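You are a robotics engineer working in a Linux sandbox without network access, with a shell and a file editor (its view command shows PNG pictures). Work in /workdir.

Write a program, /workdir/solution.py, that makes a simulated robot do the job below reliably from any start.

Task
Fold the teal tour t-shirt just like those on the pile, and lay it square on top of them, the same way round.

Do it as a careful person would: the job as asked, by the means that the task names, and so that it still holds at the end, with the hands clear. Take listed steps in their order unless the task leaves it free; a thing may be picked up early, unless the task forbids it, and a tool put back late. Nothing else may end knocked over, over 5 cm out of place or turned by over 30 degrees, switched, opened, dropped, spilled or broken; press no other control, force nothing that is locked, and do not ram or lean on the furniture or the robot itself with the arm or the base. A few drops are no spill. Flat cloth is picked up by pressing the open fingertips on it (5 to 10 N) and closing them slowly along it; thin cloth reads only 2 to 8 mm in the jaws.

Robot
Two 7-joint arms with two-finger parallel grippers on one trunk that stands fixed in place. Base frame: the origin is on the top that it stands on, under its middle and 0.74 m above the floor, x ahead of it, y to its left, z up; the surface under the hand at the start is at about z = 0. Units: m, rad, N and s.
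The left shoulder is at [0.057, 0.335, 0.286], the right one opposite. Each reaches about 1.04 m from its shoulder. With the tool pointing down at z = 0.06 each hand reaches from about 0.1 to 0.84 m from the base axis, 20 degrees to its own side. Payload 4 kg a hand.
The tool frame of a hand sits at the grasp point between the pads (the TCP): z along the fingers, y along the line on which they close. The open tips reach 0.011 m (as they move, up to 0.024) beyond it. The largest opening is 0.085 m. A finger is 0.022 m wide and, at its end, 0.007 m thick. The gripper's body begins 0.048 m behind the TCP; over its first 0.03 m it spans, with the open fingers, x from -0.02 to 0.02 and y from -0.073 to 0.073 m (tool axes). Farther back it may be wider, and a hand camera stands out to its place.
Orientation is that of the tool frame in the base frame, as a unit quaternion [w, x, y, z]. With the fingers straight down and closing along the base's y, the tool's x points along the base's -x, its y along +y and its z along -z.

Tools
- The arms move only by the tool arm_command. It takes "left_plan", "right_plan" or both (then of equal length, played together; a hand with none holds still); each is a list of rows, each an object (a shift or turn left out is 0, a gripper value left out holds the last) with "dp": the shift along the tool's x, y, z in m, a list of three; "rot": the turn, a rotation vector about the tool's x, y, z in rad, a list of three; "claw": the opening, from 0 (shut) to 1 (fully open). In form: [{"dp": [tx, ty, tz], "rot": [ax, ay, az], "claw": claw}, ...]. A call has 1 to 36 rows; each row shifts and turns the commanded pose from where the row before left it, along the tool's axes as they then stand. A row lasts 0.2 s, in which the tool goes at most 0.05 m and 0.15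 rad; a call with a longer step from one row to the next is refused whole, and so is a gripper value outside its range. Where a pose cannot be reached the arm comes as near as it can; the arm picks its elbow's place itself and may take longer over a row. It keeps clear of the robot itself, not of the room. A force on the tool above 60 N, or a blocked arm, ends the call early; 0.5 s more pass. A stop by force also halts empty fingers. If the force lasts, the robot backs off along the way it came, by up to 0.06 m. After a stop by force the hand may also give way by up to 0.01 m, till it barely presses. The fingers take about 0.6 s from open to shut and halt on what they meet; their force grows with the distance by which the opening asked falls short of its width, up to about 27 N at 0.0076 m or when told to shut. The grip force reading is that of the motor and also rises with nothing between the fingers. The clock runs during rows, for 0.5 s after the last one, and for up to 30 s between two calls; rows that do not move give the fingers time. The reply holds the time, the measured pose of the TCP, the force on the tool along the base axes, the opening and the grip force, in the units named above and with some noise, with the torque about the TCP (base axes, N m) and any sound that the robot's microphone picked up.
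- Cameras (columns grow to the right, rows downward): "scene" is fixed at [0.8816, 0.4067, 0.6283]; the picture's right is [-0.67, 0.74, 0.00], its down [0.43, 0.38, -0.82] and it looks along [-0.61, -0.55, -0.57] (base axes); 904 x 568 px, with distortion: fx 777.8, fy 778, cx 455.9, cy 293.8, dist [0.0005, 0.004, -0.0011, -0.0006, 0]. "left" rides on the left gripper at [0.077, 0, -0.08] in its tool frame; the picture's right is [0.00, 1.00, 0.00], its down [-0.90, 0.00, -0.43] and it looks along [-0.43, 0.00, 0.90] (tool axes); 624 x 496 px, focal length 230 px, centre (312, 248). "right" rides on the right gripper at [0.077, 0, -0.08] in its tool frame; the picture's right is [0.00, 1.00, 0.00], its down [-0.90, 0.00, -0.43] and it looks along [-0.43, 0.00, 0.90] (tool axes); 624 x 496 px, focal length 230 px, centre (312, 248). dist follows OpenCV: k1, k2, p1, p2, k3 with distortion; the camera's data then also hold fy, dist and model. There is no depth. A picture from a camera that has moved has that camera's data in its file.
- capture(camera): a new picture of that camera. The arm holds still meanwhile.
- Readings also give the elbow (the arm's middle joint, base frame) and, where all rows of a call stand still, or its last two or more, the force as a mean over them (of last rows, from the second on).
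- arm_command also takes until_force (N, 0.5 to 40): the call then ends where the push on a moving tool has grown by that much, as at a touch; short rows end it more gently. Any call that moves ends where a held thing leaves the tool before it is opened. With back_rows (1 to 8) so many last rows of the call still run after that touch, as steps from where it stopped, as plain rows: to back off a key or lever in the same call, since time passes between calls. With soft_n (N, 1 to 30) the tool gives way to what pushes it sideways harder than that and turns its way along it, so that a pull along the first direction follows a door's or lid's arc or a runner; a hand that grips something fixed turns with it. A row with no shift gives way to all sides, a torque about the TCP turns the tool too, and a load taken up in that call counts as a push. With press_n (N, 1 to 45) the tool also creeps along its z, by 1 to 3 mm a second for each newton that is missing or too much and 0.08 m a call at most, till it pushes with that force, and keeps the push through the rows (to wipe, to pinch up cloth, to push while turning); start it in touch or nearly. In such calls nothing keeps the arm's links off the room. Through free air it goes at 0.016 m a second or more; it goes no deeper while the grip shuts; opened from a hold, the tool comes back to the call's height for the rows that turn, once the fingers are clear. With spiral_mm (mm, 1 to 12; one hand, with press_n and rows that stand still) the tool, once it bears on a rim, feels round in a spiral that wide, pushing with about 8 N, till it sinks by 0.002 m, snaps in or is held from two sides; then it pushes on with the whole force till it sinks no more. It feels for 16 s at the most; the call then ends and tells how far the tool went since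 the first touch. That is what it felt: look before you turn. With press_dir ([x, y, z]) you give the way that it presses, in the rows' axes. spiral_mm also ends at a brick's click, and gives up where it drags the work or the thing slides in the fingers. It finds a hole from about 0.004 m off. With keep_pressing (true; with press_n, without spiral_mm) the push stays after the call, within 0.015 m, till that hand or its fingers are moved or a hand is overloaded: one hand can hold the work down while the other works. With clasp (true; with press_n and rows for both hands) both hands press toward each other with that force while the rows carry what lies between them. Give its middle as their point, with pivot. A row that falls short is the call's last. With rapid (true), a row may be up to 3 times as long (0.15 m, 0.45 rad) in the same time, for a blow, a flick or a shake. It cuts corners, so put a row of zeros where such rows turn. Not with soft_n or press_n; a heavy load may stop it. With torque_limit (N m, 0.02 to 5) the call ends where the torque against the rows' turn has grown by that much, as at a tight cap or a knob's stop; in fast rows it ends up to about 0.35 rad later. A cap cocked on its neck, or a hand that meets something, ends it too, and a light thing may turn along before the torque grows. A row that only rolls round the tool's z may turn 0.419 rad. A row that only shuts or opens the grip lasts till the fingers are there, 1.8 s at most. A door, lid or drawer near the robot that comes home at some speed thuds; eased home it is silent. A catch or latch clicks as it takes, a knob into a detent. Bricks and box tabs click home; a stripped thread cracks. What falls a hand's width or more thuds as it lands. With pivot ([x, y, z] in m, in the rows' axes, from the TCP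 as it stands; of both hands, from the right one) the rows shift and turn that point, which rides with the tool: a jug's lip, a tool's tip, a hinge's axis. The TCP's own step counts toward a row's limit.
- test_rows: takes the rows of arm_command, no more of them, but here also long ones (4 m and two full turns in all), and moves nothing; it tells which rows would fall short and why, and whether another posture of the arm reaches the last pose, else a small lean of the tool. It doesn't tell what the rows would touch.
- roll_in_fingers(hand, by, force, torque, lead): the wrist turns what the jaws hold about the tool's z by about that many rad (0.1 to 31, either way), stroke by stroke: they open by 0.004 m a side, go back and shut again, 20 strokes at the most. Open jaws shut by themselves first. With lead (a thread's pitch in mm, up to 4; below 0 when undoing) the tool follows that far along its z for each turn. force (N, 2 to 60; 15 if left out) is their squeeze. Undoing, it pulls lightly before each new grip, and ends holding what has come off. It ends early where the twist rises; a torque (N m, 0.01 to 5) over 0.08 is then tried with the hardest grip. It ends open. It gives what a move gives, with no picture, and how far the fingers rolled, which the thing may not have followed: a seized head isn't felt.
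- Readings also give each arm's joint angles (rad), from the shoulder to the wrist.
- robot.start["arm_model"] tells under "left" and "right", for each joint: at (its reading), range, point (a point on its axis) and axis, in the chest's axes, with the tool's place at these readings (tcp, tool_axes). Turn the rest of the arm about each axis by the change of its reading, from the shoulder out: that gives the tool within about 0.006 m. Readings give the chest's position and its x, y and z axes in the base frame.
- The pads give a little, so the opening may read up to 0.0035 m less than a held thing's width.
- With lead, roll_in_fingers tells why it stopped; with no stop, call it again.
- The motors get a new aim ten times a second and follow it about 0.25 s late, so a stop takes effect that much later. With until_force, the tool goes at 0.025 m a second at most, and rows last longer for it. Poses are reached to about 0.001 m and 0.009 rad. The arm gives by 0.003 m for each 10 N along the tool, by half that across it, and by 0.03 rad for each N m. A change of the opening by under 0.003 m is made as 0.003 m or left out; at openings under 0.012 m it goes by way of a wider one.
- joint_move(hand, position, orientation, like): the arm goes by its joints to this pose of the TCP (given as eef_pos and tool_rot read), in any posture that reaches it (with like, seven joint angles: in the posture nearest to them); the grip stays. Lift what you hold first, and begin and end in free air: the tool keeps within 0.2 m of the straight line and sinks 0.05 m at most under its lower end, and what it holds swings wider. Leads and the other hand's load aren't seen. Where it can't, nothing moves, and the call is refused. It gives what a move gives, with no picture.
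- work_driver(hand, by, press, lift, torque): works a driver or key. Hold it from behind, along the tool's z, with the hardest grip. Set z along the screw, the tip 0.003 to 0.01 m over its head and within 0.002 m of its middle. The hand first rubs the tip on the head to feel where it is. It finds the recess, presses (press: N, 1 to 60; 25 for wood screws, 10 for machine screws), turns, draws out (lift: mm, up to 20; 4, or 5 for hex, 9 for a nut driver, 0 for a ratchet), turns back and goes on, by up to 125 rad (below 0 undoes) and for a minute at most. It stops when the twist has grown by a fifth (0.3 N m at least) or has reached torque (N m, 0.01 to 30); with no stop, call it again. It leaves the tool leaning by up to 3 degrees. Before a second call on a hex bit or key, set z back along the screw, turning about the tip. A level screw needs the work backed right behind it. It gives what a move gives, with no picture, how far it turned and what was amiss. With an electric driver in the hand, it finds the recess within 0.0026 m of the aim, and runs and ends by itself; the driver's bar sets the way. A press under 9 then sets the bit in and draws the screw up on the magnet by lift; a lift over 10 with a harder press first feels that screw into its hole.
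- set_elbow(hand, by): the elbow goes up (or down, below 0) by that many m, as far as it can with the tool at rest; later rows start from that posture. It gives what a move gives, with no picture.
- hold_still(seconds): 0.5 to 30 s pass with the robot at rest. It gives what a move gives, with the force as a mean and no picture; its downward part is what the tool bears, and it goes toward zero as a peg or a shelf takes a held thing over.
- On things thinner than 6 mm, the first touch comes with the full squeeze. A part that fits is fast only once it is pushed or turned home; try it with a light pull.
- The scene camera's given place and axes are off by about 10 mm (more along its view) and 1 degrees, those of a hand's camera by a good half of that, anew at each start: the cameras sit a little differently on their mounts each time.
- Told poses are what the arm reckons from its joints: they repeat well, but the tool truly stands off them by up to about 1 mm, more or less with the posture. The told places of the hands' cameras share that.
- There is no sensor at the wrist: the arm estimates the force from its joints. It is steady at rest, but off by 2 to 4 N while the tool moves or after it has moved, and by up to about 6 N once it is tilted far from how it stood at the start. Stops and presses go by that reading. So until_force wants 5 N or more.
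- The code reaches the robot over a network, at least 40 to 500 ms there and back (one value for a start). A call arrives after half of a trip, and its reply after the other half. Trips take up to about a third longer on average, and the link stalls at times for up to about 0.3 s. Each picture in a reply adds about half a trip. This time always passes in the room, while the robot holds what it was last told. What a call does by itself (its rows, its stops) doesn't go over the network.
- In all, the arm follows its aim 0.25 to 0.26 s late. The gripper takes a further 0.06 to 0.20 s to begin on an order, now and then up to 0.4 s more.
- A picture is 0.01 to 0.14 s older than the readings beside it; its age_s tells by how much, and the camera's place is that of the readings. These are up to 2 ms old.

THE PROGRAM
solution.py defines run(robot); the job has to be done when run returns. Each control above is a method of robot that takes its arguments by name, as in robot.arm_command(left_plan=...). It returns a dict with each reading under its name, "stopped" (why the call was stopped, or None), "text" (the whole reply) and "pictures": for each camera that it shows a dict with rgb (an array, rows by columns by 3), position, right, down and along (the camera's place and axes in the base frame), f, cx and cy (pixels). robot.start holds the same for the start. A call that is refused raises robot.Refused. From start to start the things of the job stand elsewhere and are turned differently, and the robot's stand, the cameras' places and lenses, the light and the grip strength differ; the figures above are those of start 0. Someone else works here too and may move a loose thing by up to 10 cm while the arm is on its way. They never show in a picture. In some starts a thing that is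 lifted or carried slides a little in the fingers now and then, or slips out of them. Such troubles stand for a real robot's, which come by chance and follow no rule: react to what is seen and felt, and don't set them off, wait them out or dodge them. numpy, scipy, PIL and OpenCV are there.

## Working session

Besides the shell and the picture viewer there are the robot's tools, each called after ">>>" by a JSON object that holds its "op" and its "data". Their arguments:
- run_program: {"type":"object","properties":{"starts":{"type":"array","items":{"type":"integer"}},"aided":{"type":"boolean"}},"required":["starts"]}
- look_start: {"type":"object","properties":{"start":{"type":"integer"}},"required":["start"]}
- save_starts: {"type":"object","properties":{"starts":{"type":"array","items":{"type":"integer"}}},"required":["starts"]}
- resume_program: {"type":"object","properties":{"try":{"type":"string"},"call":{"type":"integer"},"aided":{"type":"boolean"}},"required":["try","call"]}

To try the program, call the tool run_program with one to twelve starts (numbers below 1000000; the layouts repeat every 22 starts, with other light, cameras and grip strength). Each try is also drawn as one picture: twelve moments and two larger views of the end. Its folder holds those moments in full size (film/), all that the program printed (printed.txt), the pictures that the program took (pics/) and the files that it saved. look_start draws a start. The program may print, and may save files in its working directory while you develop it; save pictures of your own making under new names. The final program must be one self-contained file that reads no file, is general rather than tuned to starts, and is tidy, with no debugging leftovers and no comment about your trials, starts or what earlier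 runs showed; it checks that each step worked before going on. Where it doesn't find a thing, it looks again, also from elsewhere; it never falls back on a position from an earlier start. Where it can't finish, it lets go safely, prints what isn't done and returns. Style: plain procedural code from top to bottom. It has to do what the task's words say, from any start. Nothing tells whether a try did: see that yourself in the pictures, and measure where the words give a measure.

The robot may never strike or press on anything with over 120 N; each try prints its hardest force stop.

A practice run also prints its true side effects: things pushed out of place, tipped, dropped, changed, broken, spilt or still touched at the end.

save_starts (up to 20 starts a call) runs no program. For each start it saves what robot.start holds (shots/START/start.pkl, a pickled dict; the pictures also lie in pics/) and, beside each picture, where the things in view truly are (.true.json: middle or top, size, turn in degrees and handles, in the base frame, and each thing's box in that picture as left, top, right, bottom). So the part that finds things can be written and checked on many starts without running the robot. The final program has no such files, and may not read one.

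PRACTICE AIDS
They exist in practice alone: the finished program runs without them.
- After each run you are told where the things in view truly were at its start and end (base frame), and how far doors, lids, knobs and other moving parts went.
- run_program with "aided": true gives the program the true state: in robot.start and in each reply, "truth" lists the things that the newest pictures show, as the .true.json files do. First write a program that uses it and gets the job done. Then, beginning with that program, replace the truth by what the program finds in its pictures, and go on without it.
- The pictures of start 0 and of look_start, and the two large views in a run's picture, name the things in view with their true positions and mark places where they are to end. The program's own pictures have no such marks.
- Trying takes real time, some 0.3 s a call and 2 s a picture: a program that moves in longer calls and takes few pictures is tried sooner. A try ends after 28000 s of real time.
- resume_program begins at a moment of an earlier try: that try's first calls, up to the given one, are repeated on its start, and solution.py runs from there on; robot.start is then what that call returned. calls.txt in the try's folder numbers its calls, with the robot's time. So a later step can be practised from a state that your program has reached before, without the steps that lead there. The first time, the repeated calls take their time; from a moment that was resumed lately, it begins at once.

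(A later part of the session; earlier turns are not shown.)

View /workdir/pics/sheet0.png

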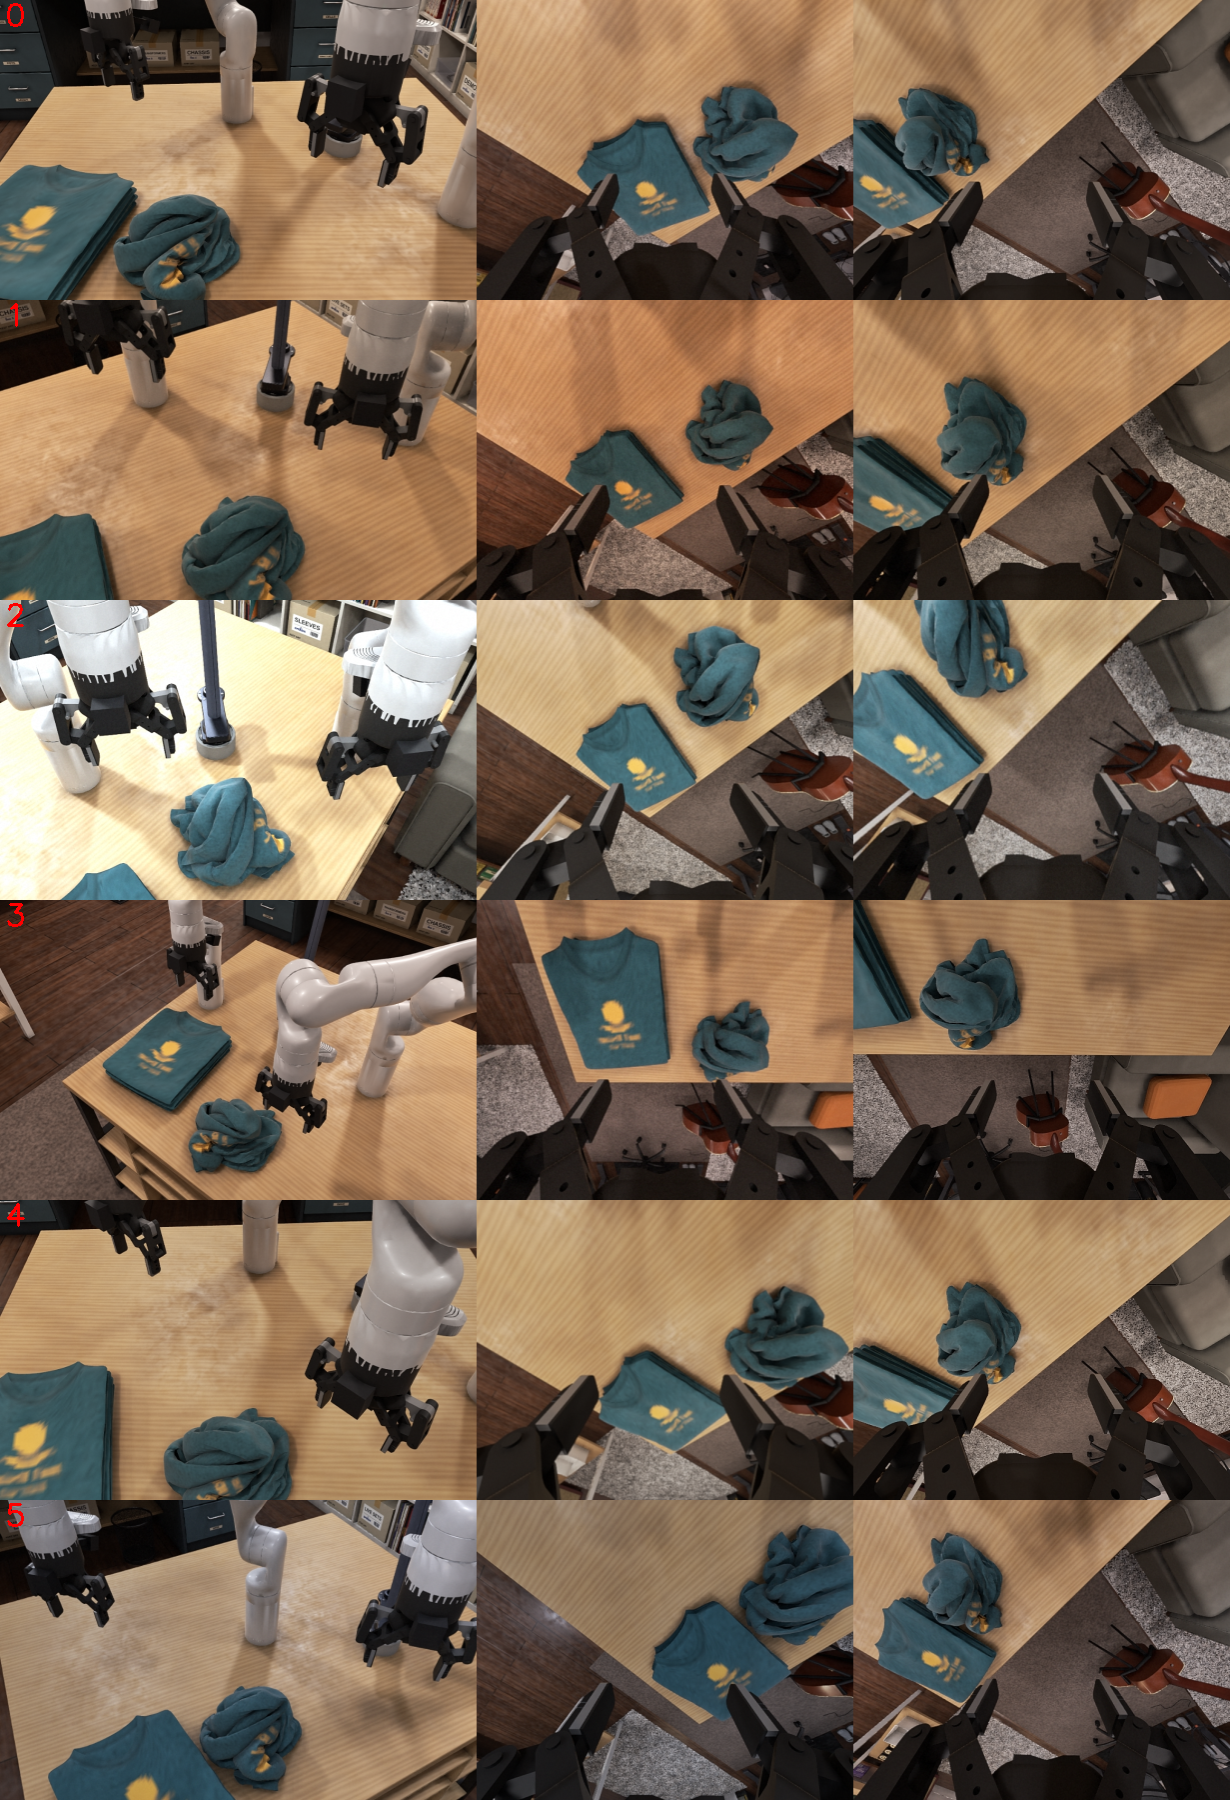

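View /workdir/pics/sheet1.png

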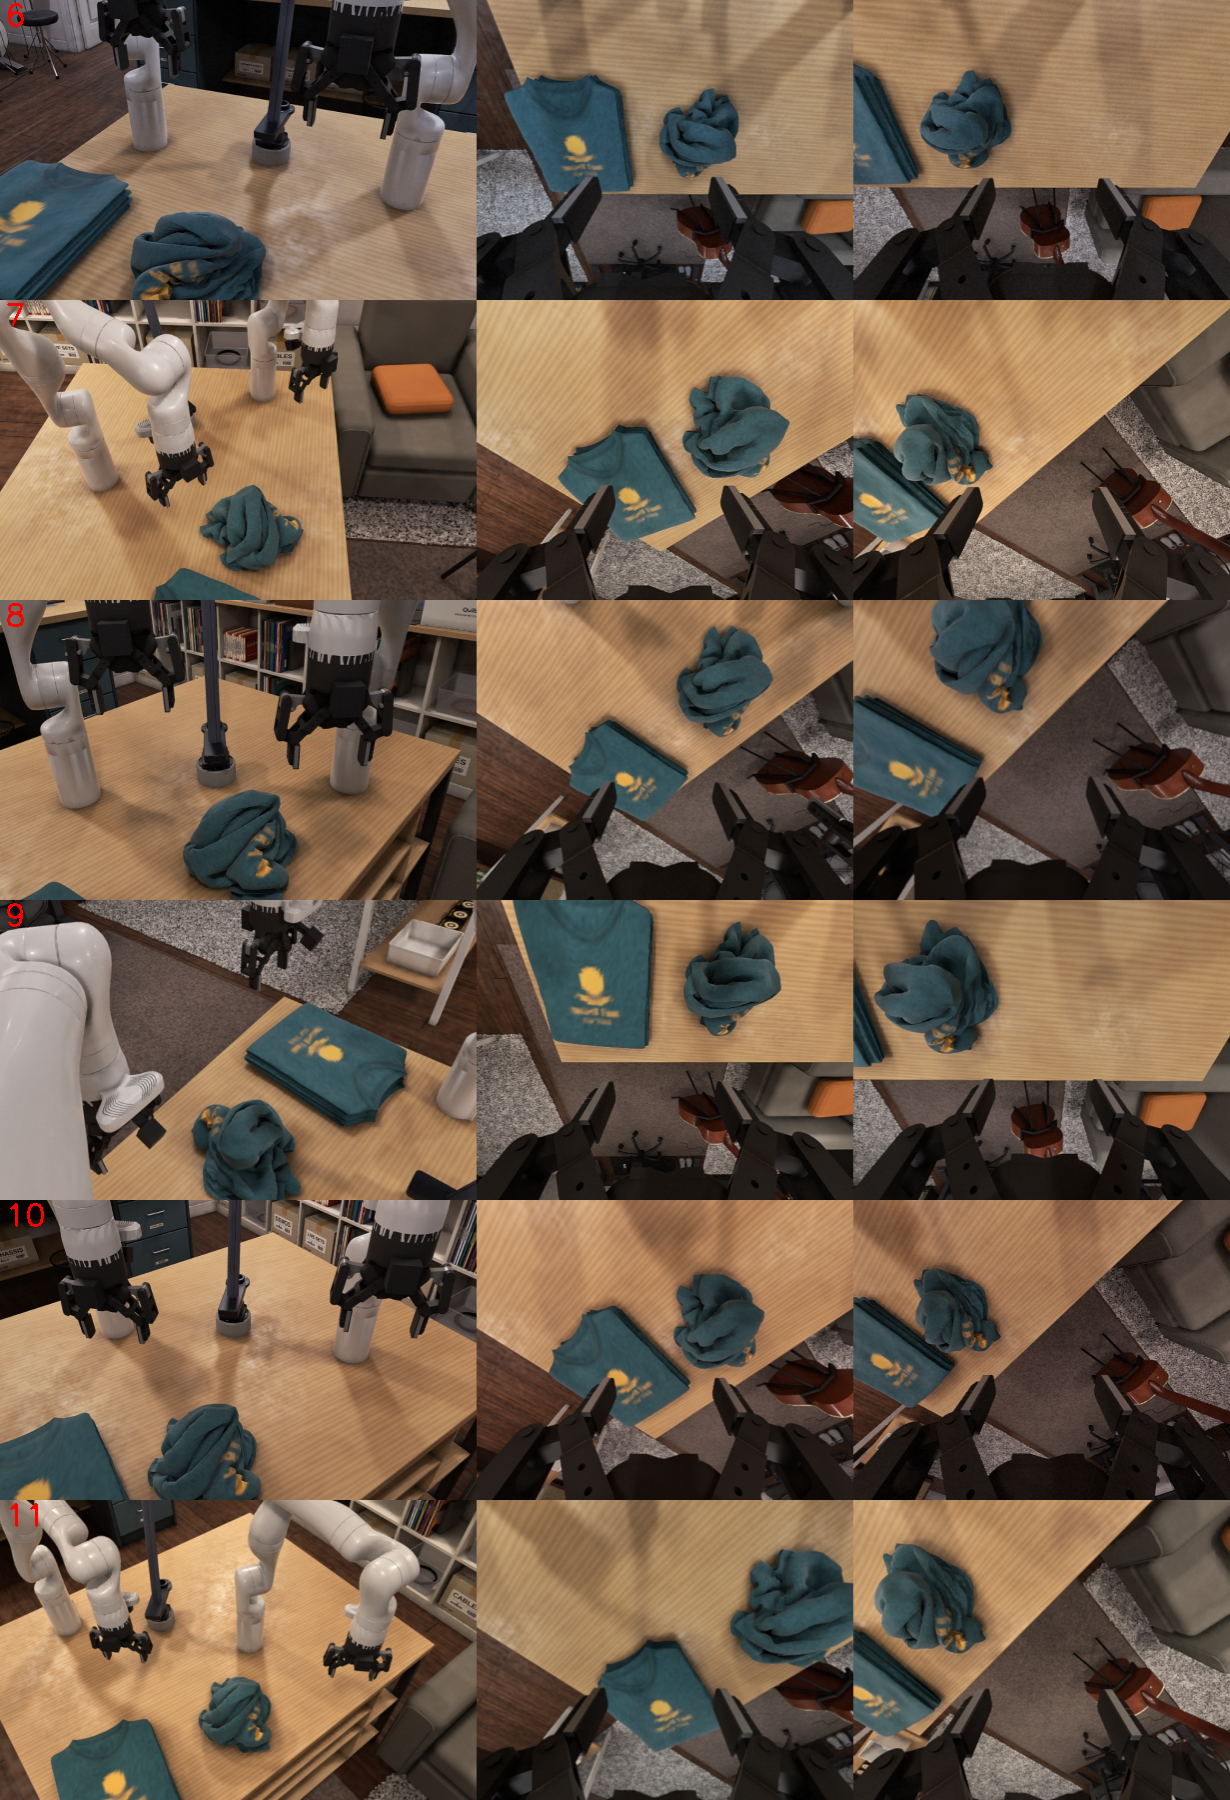

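View /workdir/pics/sheet2.png

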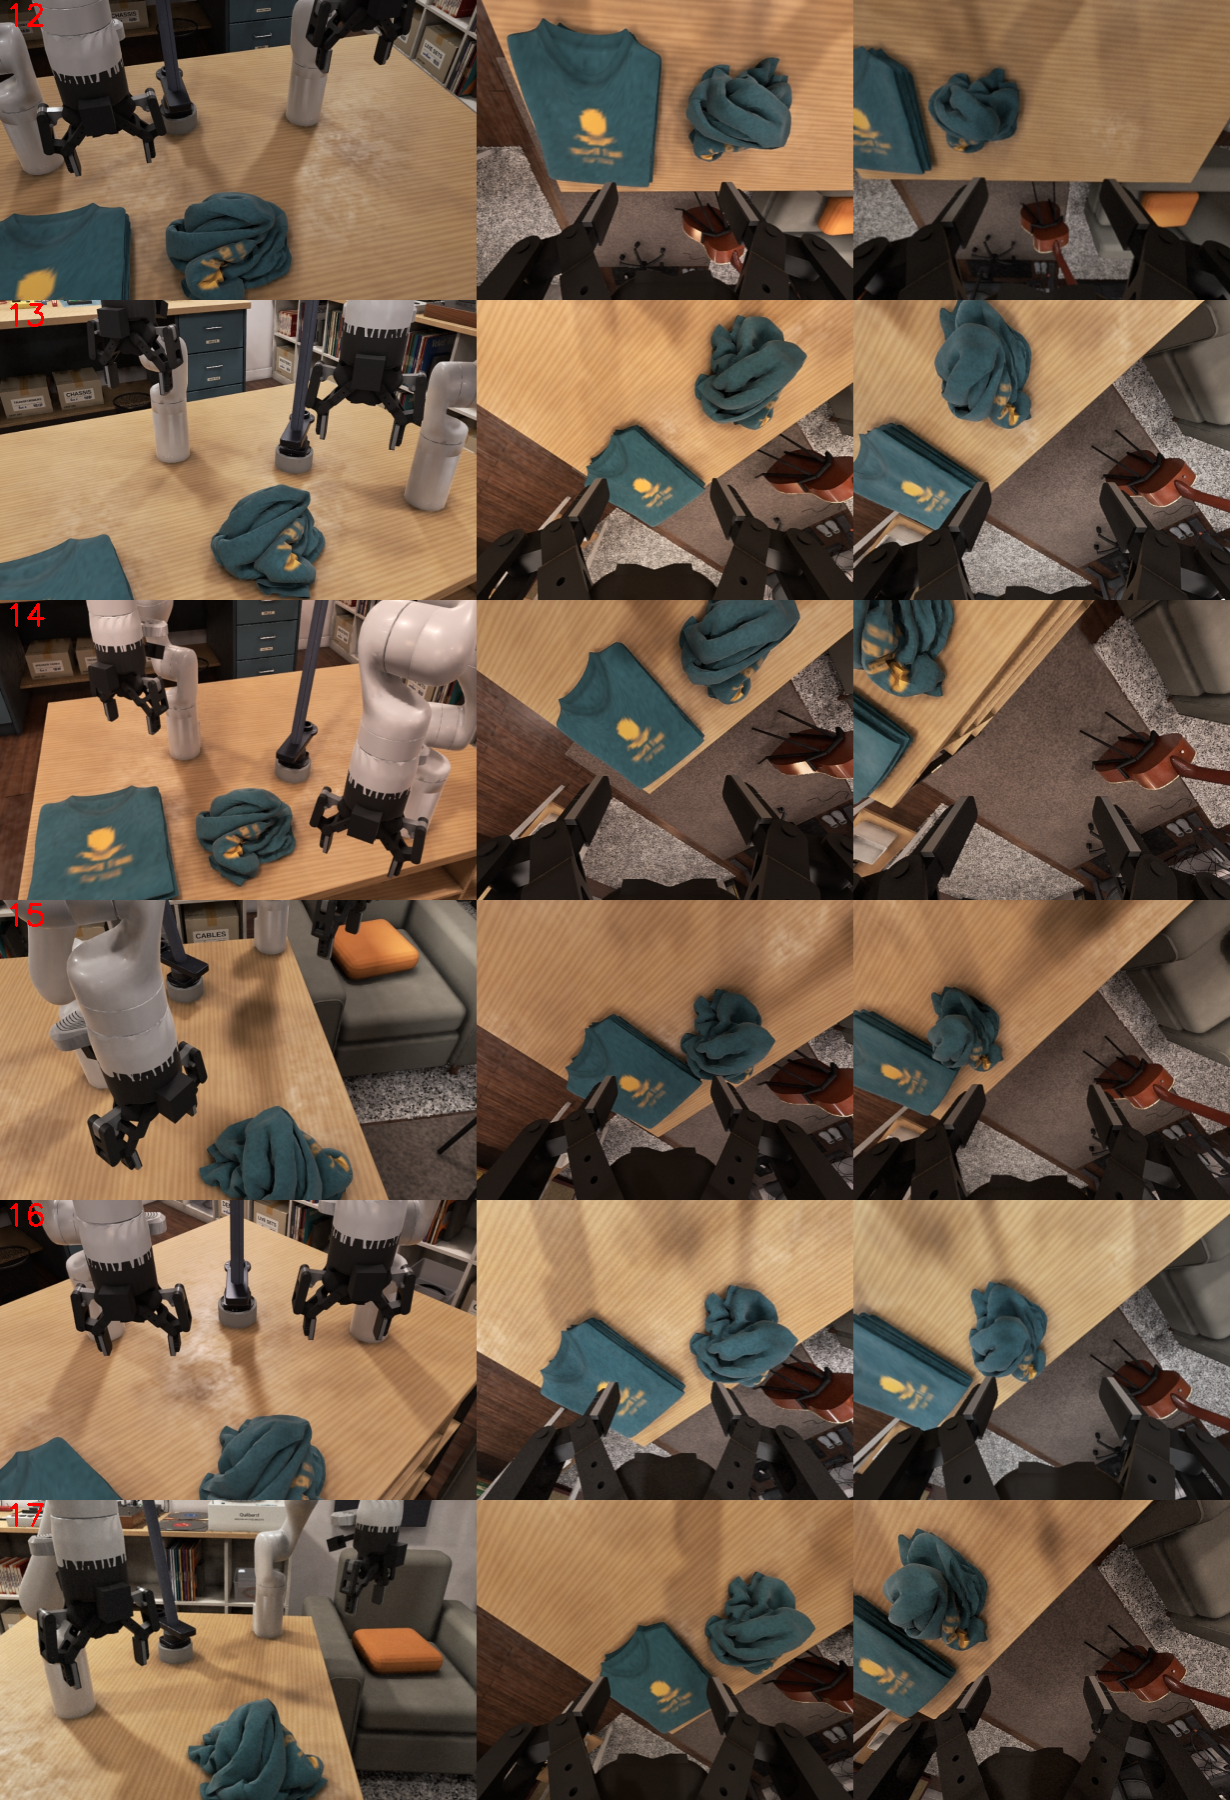

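View /workdir/pics/sheet3.png

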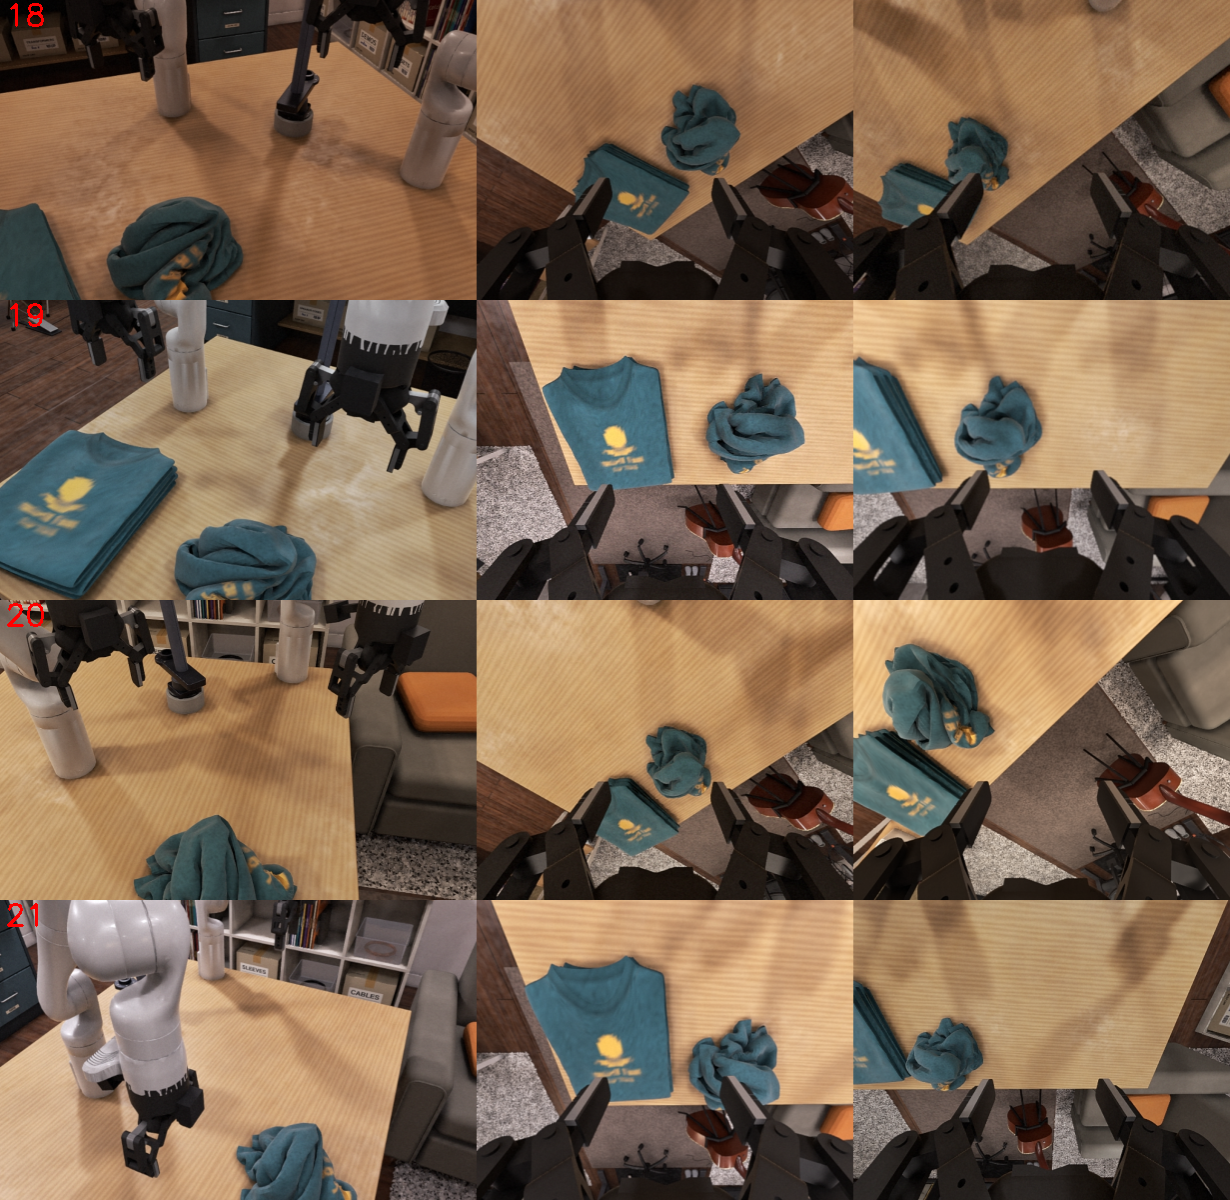

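```bash
mkdir -p /workdir/dev; cd /workdir; cat > dev/ortho.py <<'E'
import numpy as np, cv2, pickle, json
from PIL import Image
def project(p,P):
    d=P-np.asarray(p['position'])
    z=d@np.asarray(p['along']); x=d@np.asarray(p['right'])/np.maximum(z,1e-6); y=d@np.asarray(p['down'])/np.maximum(z,1e-6)
    if 'dist' in p:
        k1,k2,p1,p2,k3=p['dist']; r2=np.minimum(x*x+y*y,4); g=1+k1*r2+k2*r2**2+k3*r2**3
        x,y=x*g+2*p1*x*y+p2*(r2+2*x*x), y*g+p1*(r2+2*y*y)+2*p2*x*y
    return np.stack([p['cx']+p['f']*x,p['cy']+p.get('fy',p['f'])*y],-1),z
def ortho(p,x0=-0.6,x1=1.1,y0=-1.1,y1=0.9,res=0.004,z=0):
    xs=np.arange(x1,x0,-res); ys=np.arange(y1,y0,-res)
    X,Y=np.meshgrid(xs,ys,indexing='ij')
    uv,d=project(p,np.stack([X,Y,X*0+z],-1)); uv[d<0.01]=-10
    uv=np.clip(uv,-10,5000).astype(np.float32)
    im=cv2.remap(p['rgb'],uv[...,0],uv[...,1],cv2.INTER_LINEAR)
    return im
if __name__=='__main__':
  tiles=[]
  for i in range(22):
    s=pickle.load(open(f'shots/{i}/start.pkl','rb'))
    acc=np.zeros_like(ortho(s['pictures']['scene']))
    for c in ['scene','left','right']:
        im=ortho(s['pictures'][c]); f=im.astype(int)
        m=(f[...,0]>110)&(f[...,0]>f[...,2]+25)|((f[...,2]>f[...,0]+15)&(c!='scene'))
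        acc[m]=im[m]
    def px(x,y): return (int((0.9-y)/0.004),int((1.1-x)/0.004))
    for b in [(0,0),(0.06,.33),(.06,-.33)]: cv2.circle(acc,px(*b),12,(255,255,255),2)
    for k in range(-10,11,2):
        cv2.line(acc,px(k/10,-2),px(k/10,2),(90,90,90),1); cv2.line(acc,px(-2,k/10),px(2,k/10),(90,90,90),1)
    cv2.putText(acc,str(i),(5,30),0,1,(255,0,0),2); tiles.append(acc)
  tiles+= [tiles[0]*0]*2
  for g in range(2):
    Image.fromarray(np.vstack([np.hstack(tiles[g*12+r*4:g*12+r*4+4]) for r in range(3)])).save(f'pics/ortho{g}.png')
E
python dev/ortho.py
```

```text
(no output)
```

View /workdir/pics/ortho0.png

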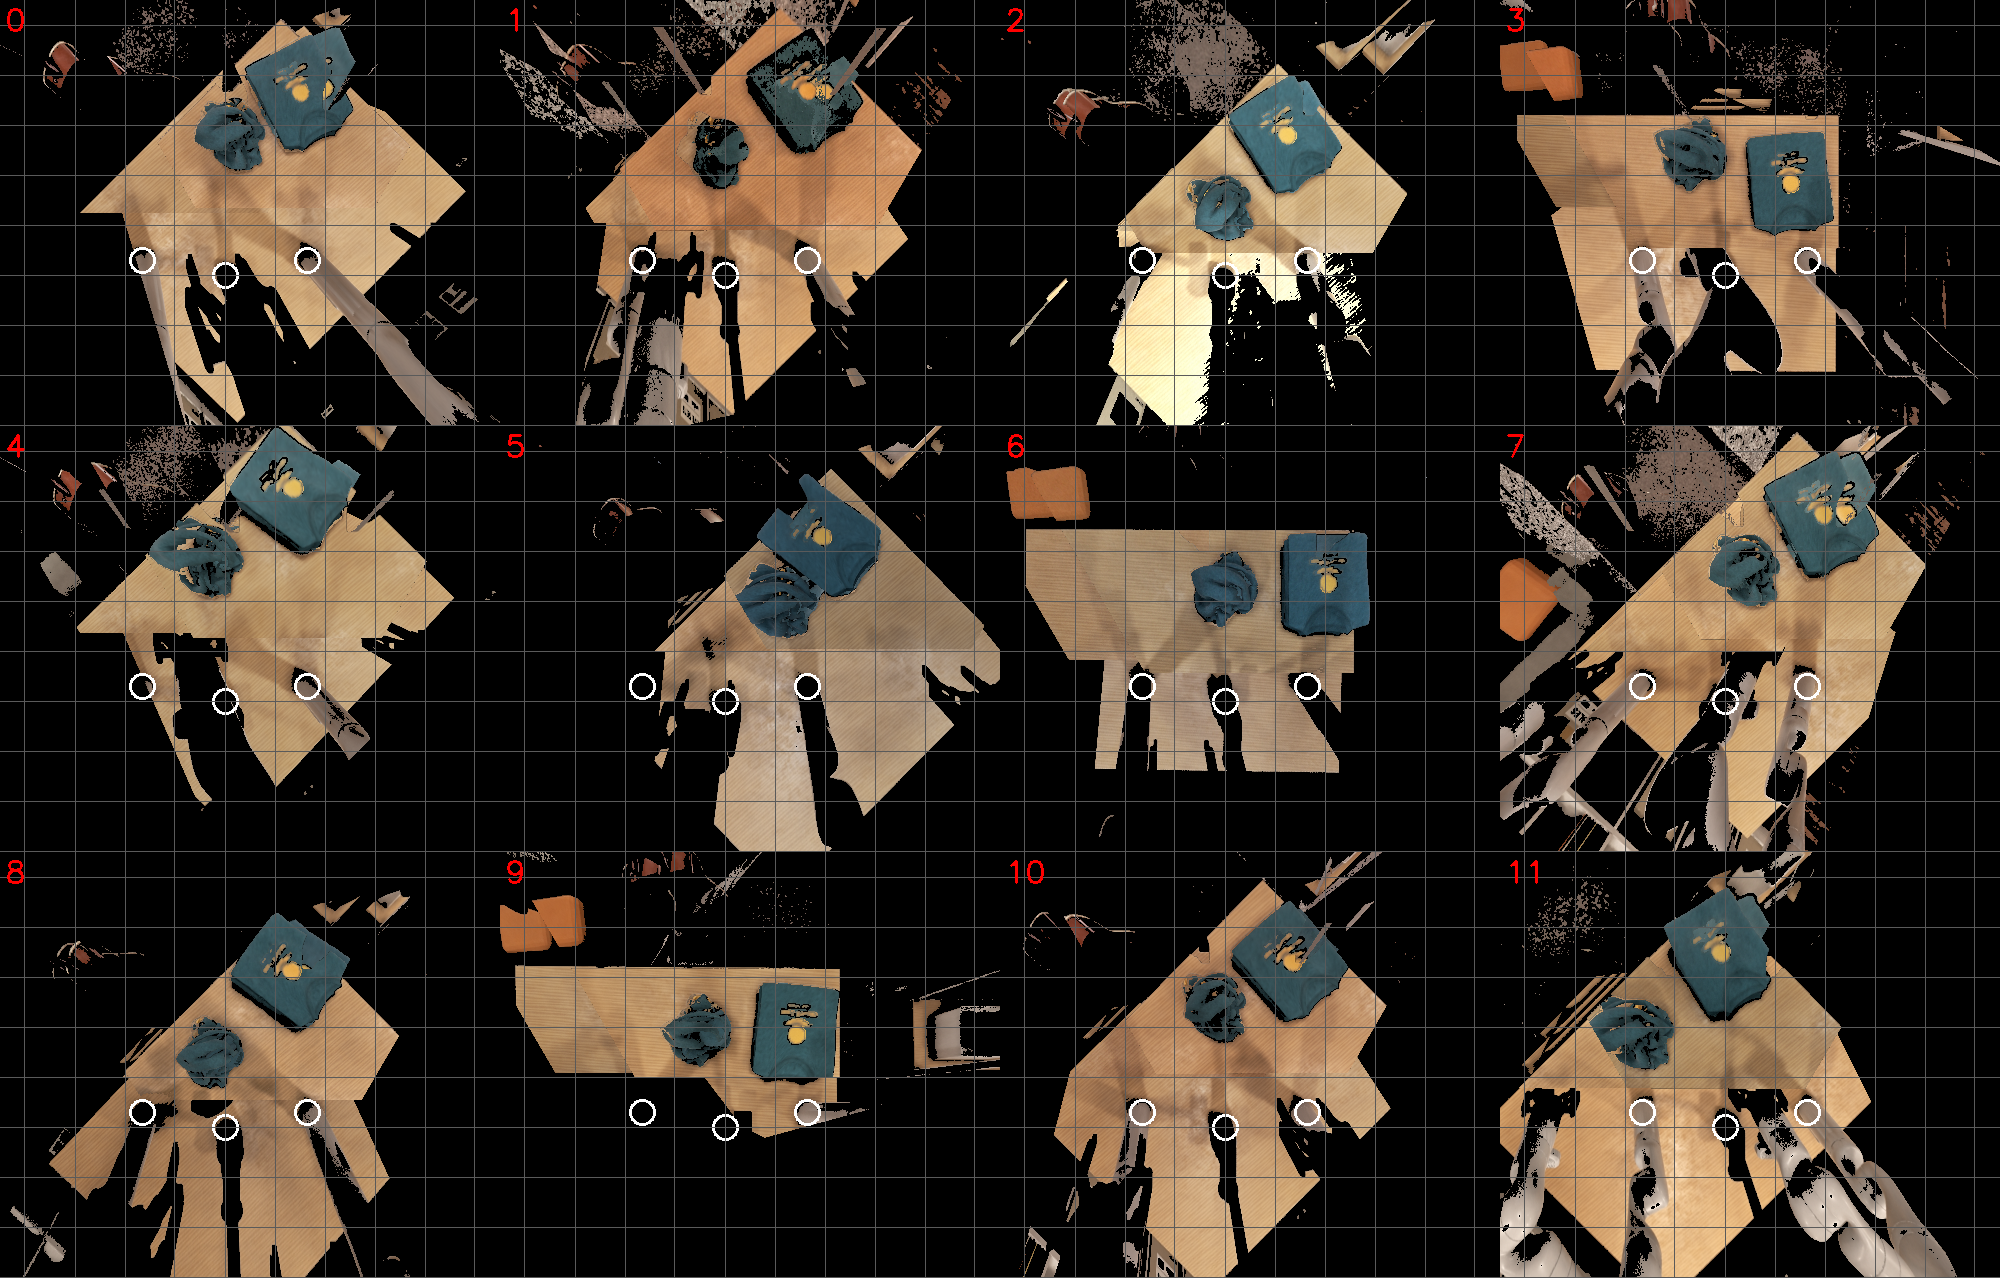

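View /workdir/pics/ortho1.png

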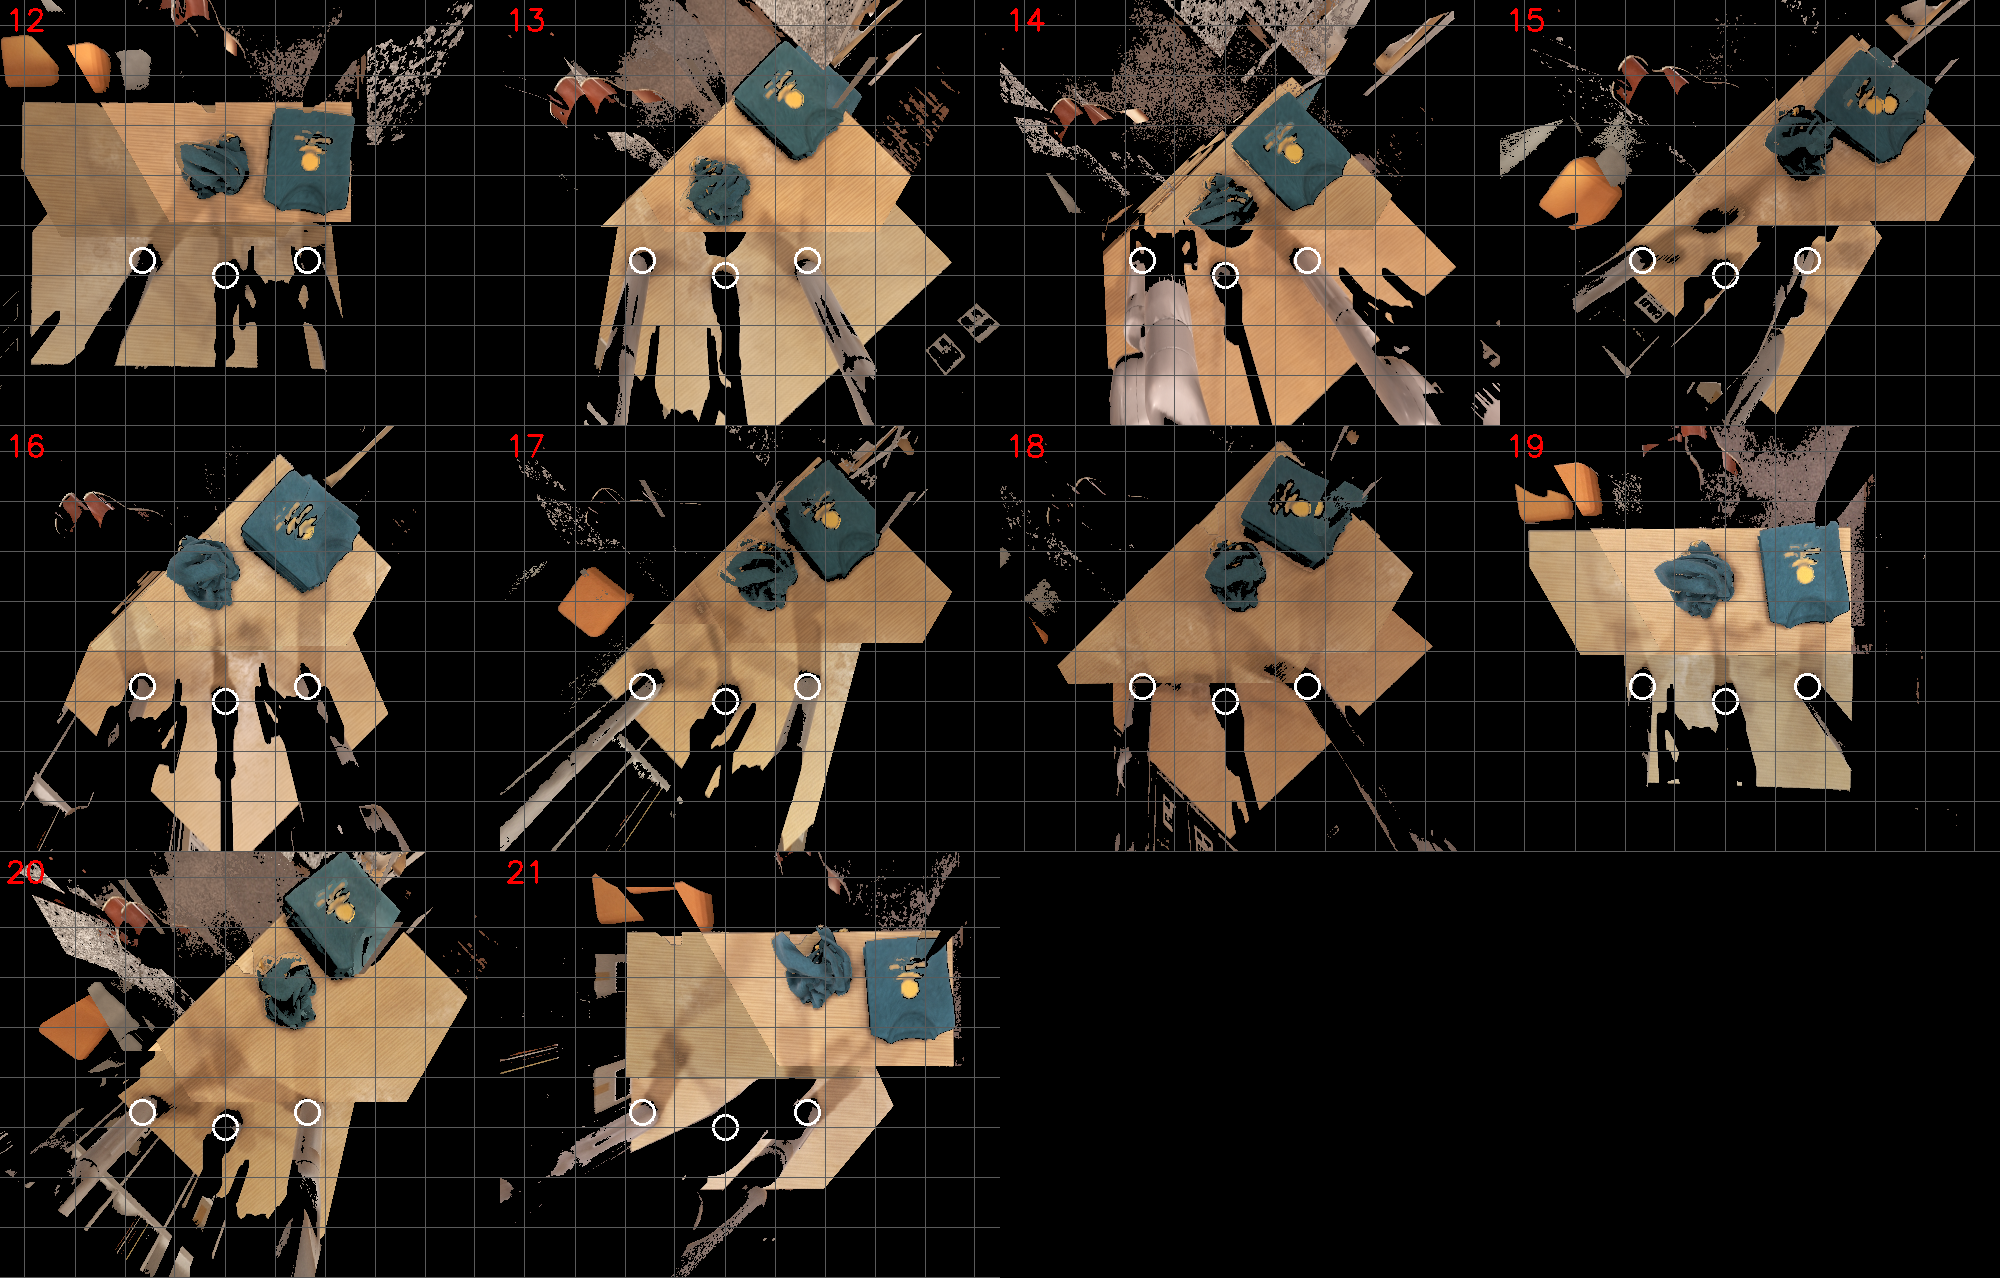

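```bash
cd /workdir; cat > dev/lib0.py <<'E'
import time, pickle
import numpy as np, cv2
from scipy.spatial.transform import Rotation as Rot
HANDS=("left","right")
DOWN=np.diag([-1.0,1.0,-1.0])
S={}
def rotz(a): return Rot.from_rotvec([0,0,a]).as_matrix()
def rv(v): return Rot.from_rotvec(v).as_matrix()
def pose(h):
    r=S['r']; q=r[h+'_tool_rot']
    return np.array(r[h+'_eef_pos'],float), Rot.from_quat([q[1],q[2],q[3],q[0]]).as_matrix()
def begin(robot):
    S['robot']=robot; S['r']=robot.start; S['n']=0; S['t0']=time.time()
def note(r,tag=''):
    if 'left_eef_pos' in r: S['r']=r
    t=[x for x in r.get('truth',[]) if 'teal' in x['name']] if isinstance(r.get('truth'),list) else r.get('truth')
    print(tag,'wall %.1f'%(time.time()-S['t0']),'t',r.get('time'),r.get('stopped'),'pics',list(r.get('pictures',{})),*[(h[0],r.get(h+'_eef_pos'),r.get(h+'_contact_force'),r.get(h+'_finger_gap')) for h in HANDS],flush=True)
    if t: print('   ',t)
    return r
def rows_for(p,R,way):
    out=[]
    for (q,Q,c) in way:
        row={'dp':[float(v) for v in R.T@(q-p)],'rot':[float(v) for v in Rot.from_matrix(R.T@Q).as_rotvec()]}
        if c is not None: row['claw']=float(c)
        out.append(row); p,R=q,Q
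    return out
def go(goals,step=0.045,turn=0.14,claw=None,n=None,tag='go',**kw):
    st={h:pose(h) for h in goals}; k=1
    g={h:(np.array(st[h][0] if v[0] is None else v[0],float),st[h][1] if v[1] is None else v[1]) for h,v in goals.items()}
    for h in g:
        k=max(k,int(np.ceil(np.linalg.norm(g[h][0]-st[h][0])/step)),int(np.ceil(Rot.from_matrix(st[h][1].T@g[h][1]).magnitude()/turn)))
    k=max(k,n or 1); plans={}
    for h in g:
        w=Rot.from_matrix(st[h][1].T@g[h][1]).as_rotvec()
        plans[h]=rows_for(*st[h],[(st[h][0]+(g[h][0]-st[h][0])*i/k,st[h][1]@rv(w*i/k),claw) for i in range(1,k+1)])
    for i in range(0,k,36):
        r=note(S['robot'].arm_command(**{h+'_plan':plans[h][i:i+36] for h in g},**kw),tag)
    return r
def snap(c,name=None):
    r=S['robot'].capture(camera=c); note(r,'snap '+c)
    p=r['pictures'][c]; S['n']+=1
    pickle.dump(p,open('%s.pkl'%(name or 'p%02d_%s'%(S['n'],c)),'wb'))
    return p
E
cat > dev/e1.py <<'E'
def run(robot):
    begin(robot)
    print(robot.start.get('truth'))
    r=go({'left':([0.47,0.10,0.25],DOWN),'right':([0.45,-0.3,0.45],DOWN)})
    print(r['text']); print(r.keys())
    r=go({'left':([0.47,0.10,0.07],DOWN)})
    r=go({'left':(None,None)},claw=0,n=3)
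    r=go({'left':([0.47,0.15,0.85],DOWN@rv([0,-1.2,0]))})
    print(r['text'])
    snap('scene')
    look=np.array([[0,-1,0],[0,0,1],[-1,0,0]],float).T
    r=go({'right':([0.45,-0.35,0.45],rv([1.3,0,0])@rotz(np.pi/2)@DOWN)})
    snap('right')
    r=note(robot.hold_still(seconds=2))
    snap('scene')
E
cat dev/lib0.py dev/e1.py > solution.py
```

```text
(no output)
```

>>> {"op": "run_program", "data": {"starts": [3], "aided": true}}

```text
start 3: the program ran to its end; ended at 22 s after 9 calls; force stops 0; side effects: w tee is still touched; picture: runs/004_start3/film.png
truly, at the start (base frame, m): teal tour t-shirt middle [0.47, 0.103, 0.041], its own corners (two of the hem, then the upper outer ends) [[0.337, 0.153, 0.002], [0.472, 0.122, 0.001], [0.381, 0.031, 0.003], [0.405, 0.185, 0.001]], the middle of its top edge [0.61, 0.087, 0.009], 13% lying open; folded tour t-shirt middle [0.357, -0.24, 0.049], turned 95.0 degrees; folded tour t-shirt middle [0.348, -0.242, 0.029], turned 97.0 degrees; folded tour t-shirt middle [0.343, -0.246, 0.009], turned 94.0 degrees
truly, at the end (base frame, m): teal tour t-shirt middle [0.515, 0.144, 0.72], its own corners (two of the hem, then the upper outer ends) [[0.508, 0.16, 0.58], [0.535, 0.142, 0.709], [0.472, 0.06, 0.617], [0.501, 0.22, 0.499]], the middle of its top edge [0.567, 0.158, 0.546], 9% lying open; folded tour t-shirt middle [0.357, -0.24, 0.049], turned 95.0 degrees; folded tour t-shirt middle [0.348, -0.242, 0.029], turned 97.0 degrees
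 -0.338, 0.698]
left joints allow a turn about the tool's z of: [0.175, -6.109]
chest position: [0.0001, -0.0001, 0.2857]
chest axes: [[1.0, 0.0, 0.0], [0.0, 1.0, 0.0], [0.0, 0.0, 1.0]]
snap scene wall 251.1 t None None pics ['scene'] ('l', None, None, None) ('r', None, None, None)
    [{'name': 'teal tour t-shirt', 'centre': [0.514, 0.143, 0.721], 'corners': [[0.609, 0.102, 0.557], [0.592, 0.241, 0.556], [0.435, 0.164, 0.802], [0.472, 0.013, 0.637]], 'top_z': 0.888, 'own_corners': [[0.507, 0.159, 0.58], [0.535, 0.141, 0.709], [0.47, 0.059, 0.618], [0.498, 0.215, 0.499]], 'lies_open': 0.09, 'neck': [0.566, 0.156, 0.545]}]
go wall 376.7 t 18.4 None pics [] ('l', [0.4655, 0.1505, 0.8493], [-0.9, 0.6, -0.3], 0.0105) ('r', [0.4493, -0.34, 0.4507], [-0.7, -2.7, -0.3], 0.0853)
    [{'name': 'teal tour t-shirt', 'centre': [0.515, 0.144, 0.721], 'corners': [[0.61, 0.103, 0.557], [0.594, 0.244, 0.558], [0.435, 0.164, 0.802], [0.475, 0.013, 0.636]], 'top_z': 0.888, 'own_corners': [[0.508, 0.16, 0.58], [0.535, 0.142, 0.709], [0.472, 0.06, 0.617], [0.502, 0.22, 0.499]], 'lies_open': 0.09, 'neck': [0.567, 0.158, 0.546]}]
snap right wall 389.1 t None None pics ['right'] ('l', None, None, None) ('r', None, None, None)
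    [{'name': 'teal tour t-shirt', 'centre': [0.515, 0.144, 0.721], 'corners': [[0.61, 0.103, 0.557], [0.594, 0.244, 0.557], [0.435, 0.164, 0.802], [0.475, 0.013, 0.636]], 'top_z': 0.888, 'own_corners': [[0.508, 0.16, 0.58], [0.535, 0.142, 0.709], [0.472, 0.06, 0.617], [0.501, 0.22, 0.499]], 'lies_open': 0.09, 'neck': [0.567, 0.158, 0.546]}]
 wall 455.8 t 21.8 None pics [] ('l', [0.4655, 0.1504, 0.8493], [-0.9, 0.5, -0.3], 0.0105) ('r', [0.4493, -0.34, 0.4506], [-0.7, -2.6, -0.4], 0.0853)
    [{'name': 'teal tour t-shirt', 'centre': [0.515, 0.144, 0.72], 'corners': [[0.61, 0.103, 0.557], [0.594, 0.244, 0.557], [0.435, 0.164, 0.802], [0.475, 0.013, 0.636]], 'top_z': 0.888, 'own_corners': [[0.508, 0.16, 0.58], [0.535, 0.142, 0.709], [0.472, 0.06, 0.617], [0.501, 0.22, 0.499]], 'lies_open': 0.09, 'neck': [0.567, 0.158, 0.546]}]
snap scene wall 465.6 t None None pics ['scene'] ('l', None, None, None) ('r', None, None, None)
    [{'name': 'teal tour t-shirt', 'centre': [0.515, 0.144, 0.72], 'corners': [[0.61, 0.103, 0.557], [0.594, 0.244, 0.557], [0.435, 0.164, 0.802], [0.475, 0.013, 0.636]], 'top_z': 0.888, 'own_corners': [[0.508, 0.16, 0.58], [0.535, 0.142, 0.709], [0.472, 0.06, 0.617], [0.501, 0.22, 0.499]], 'lies_open': 0.09, 'neck': [0.567, 0.158, 0.546]}]
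```

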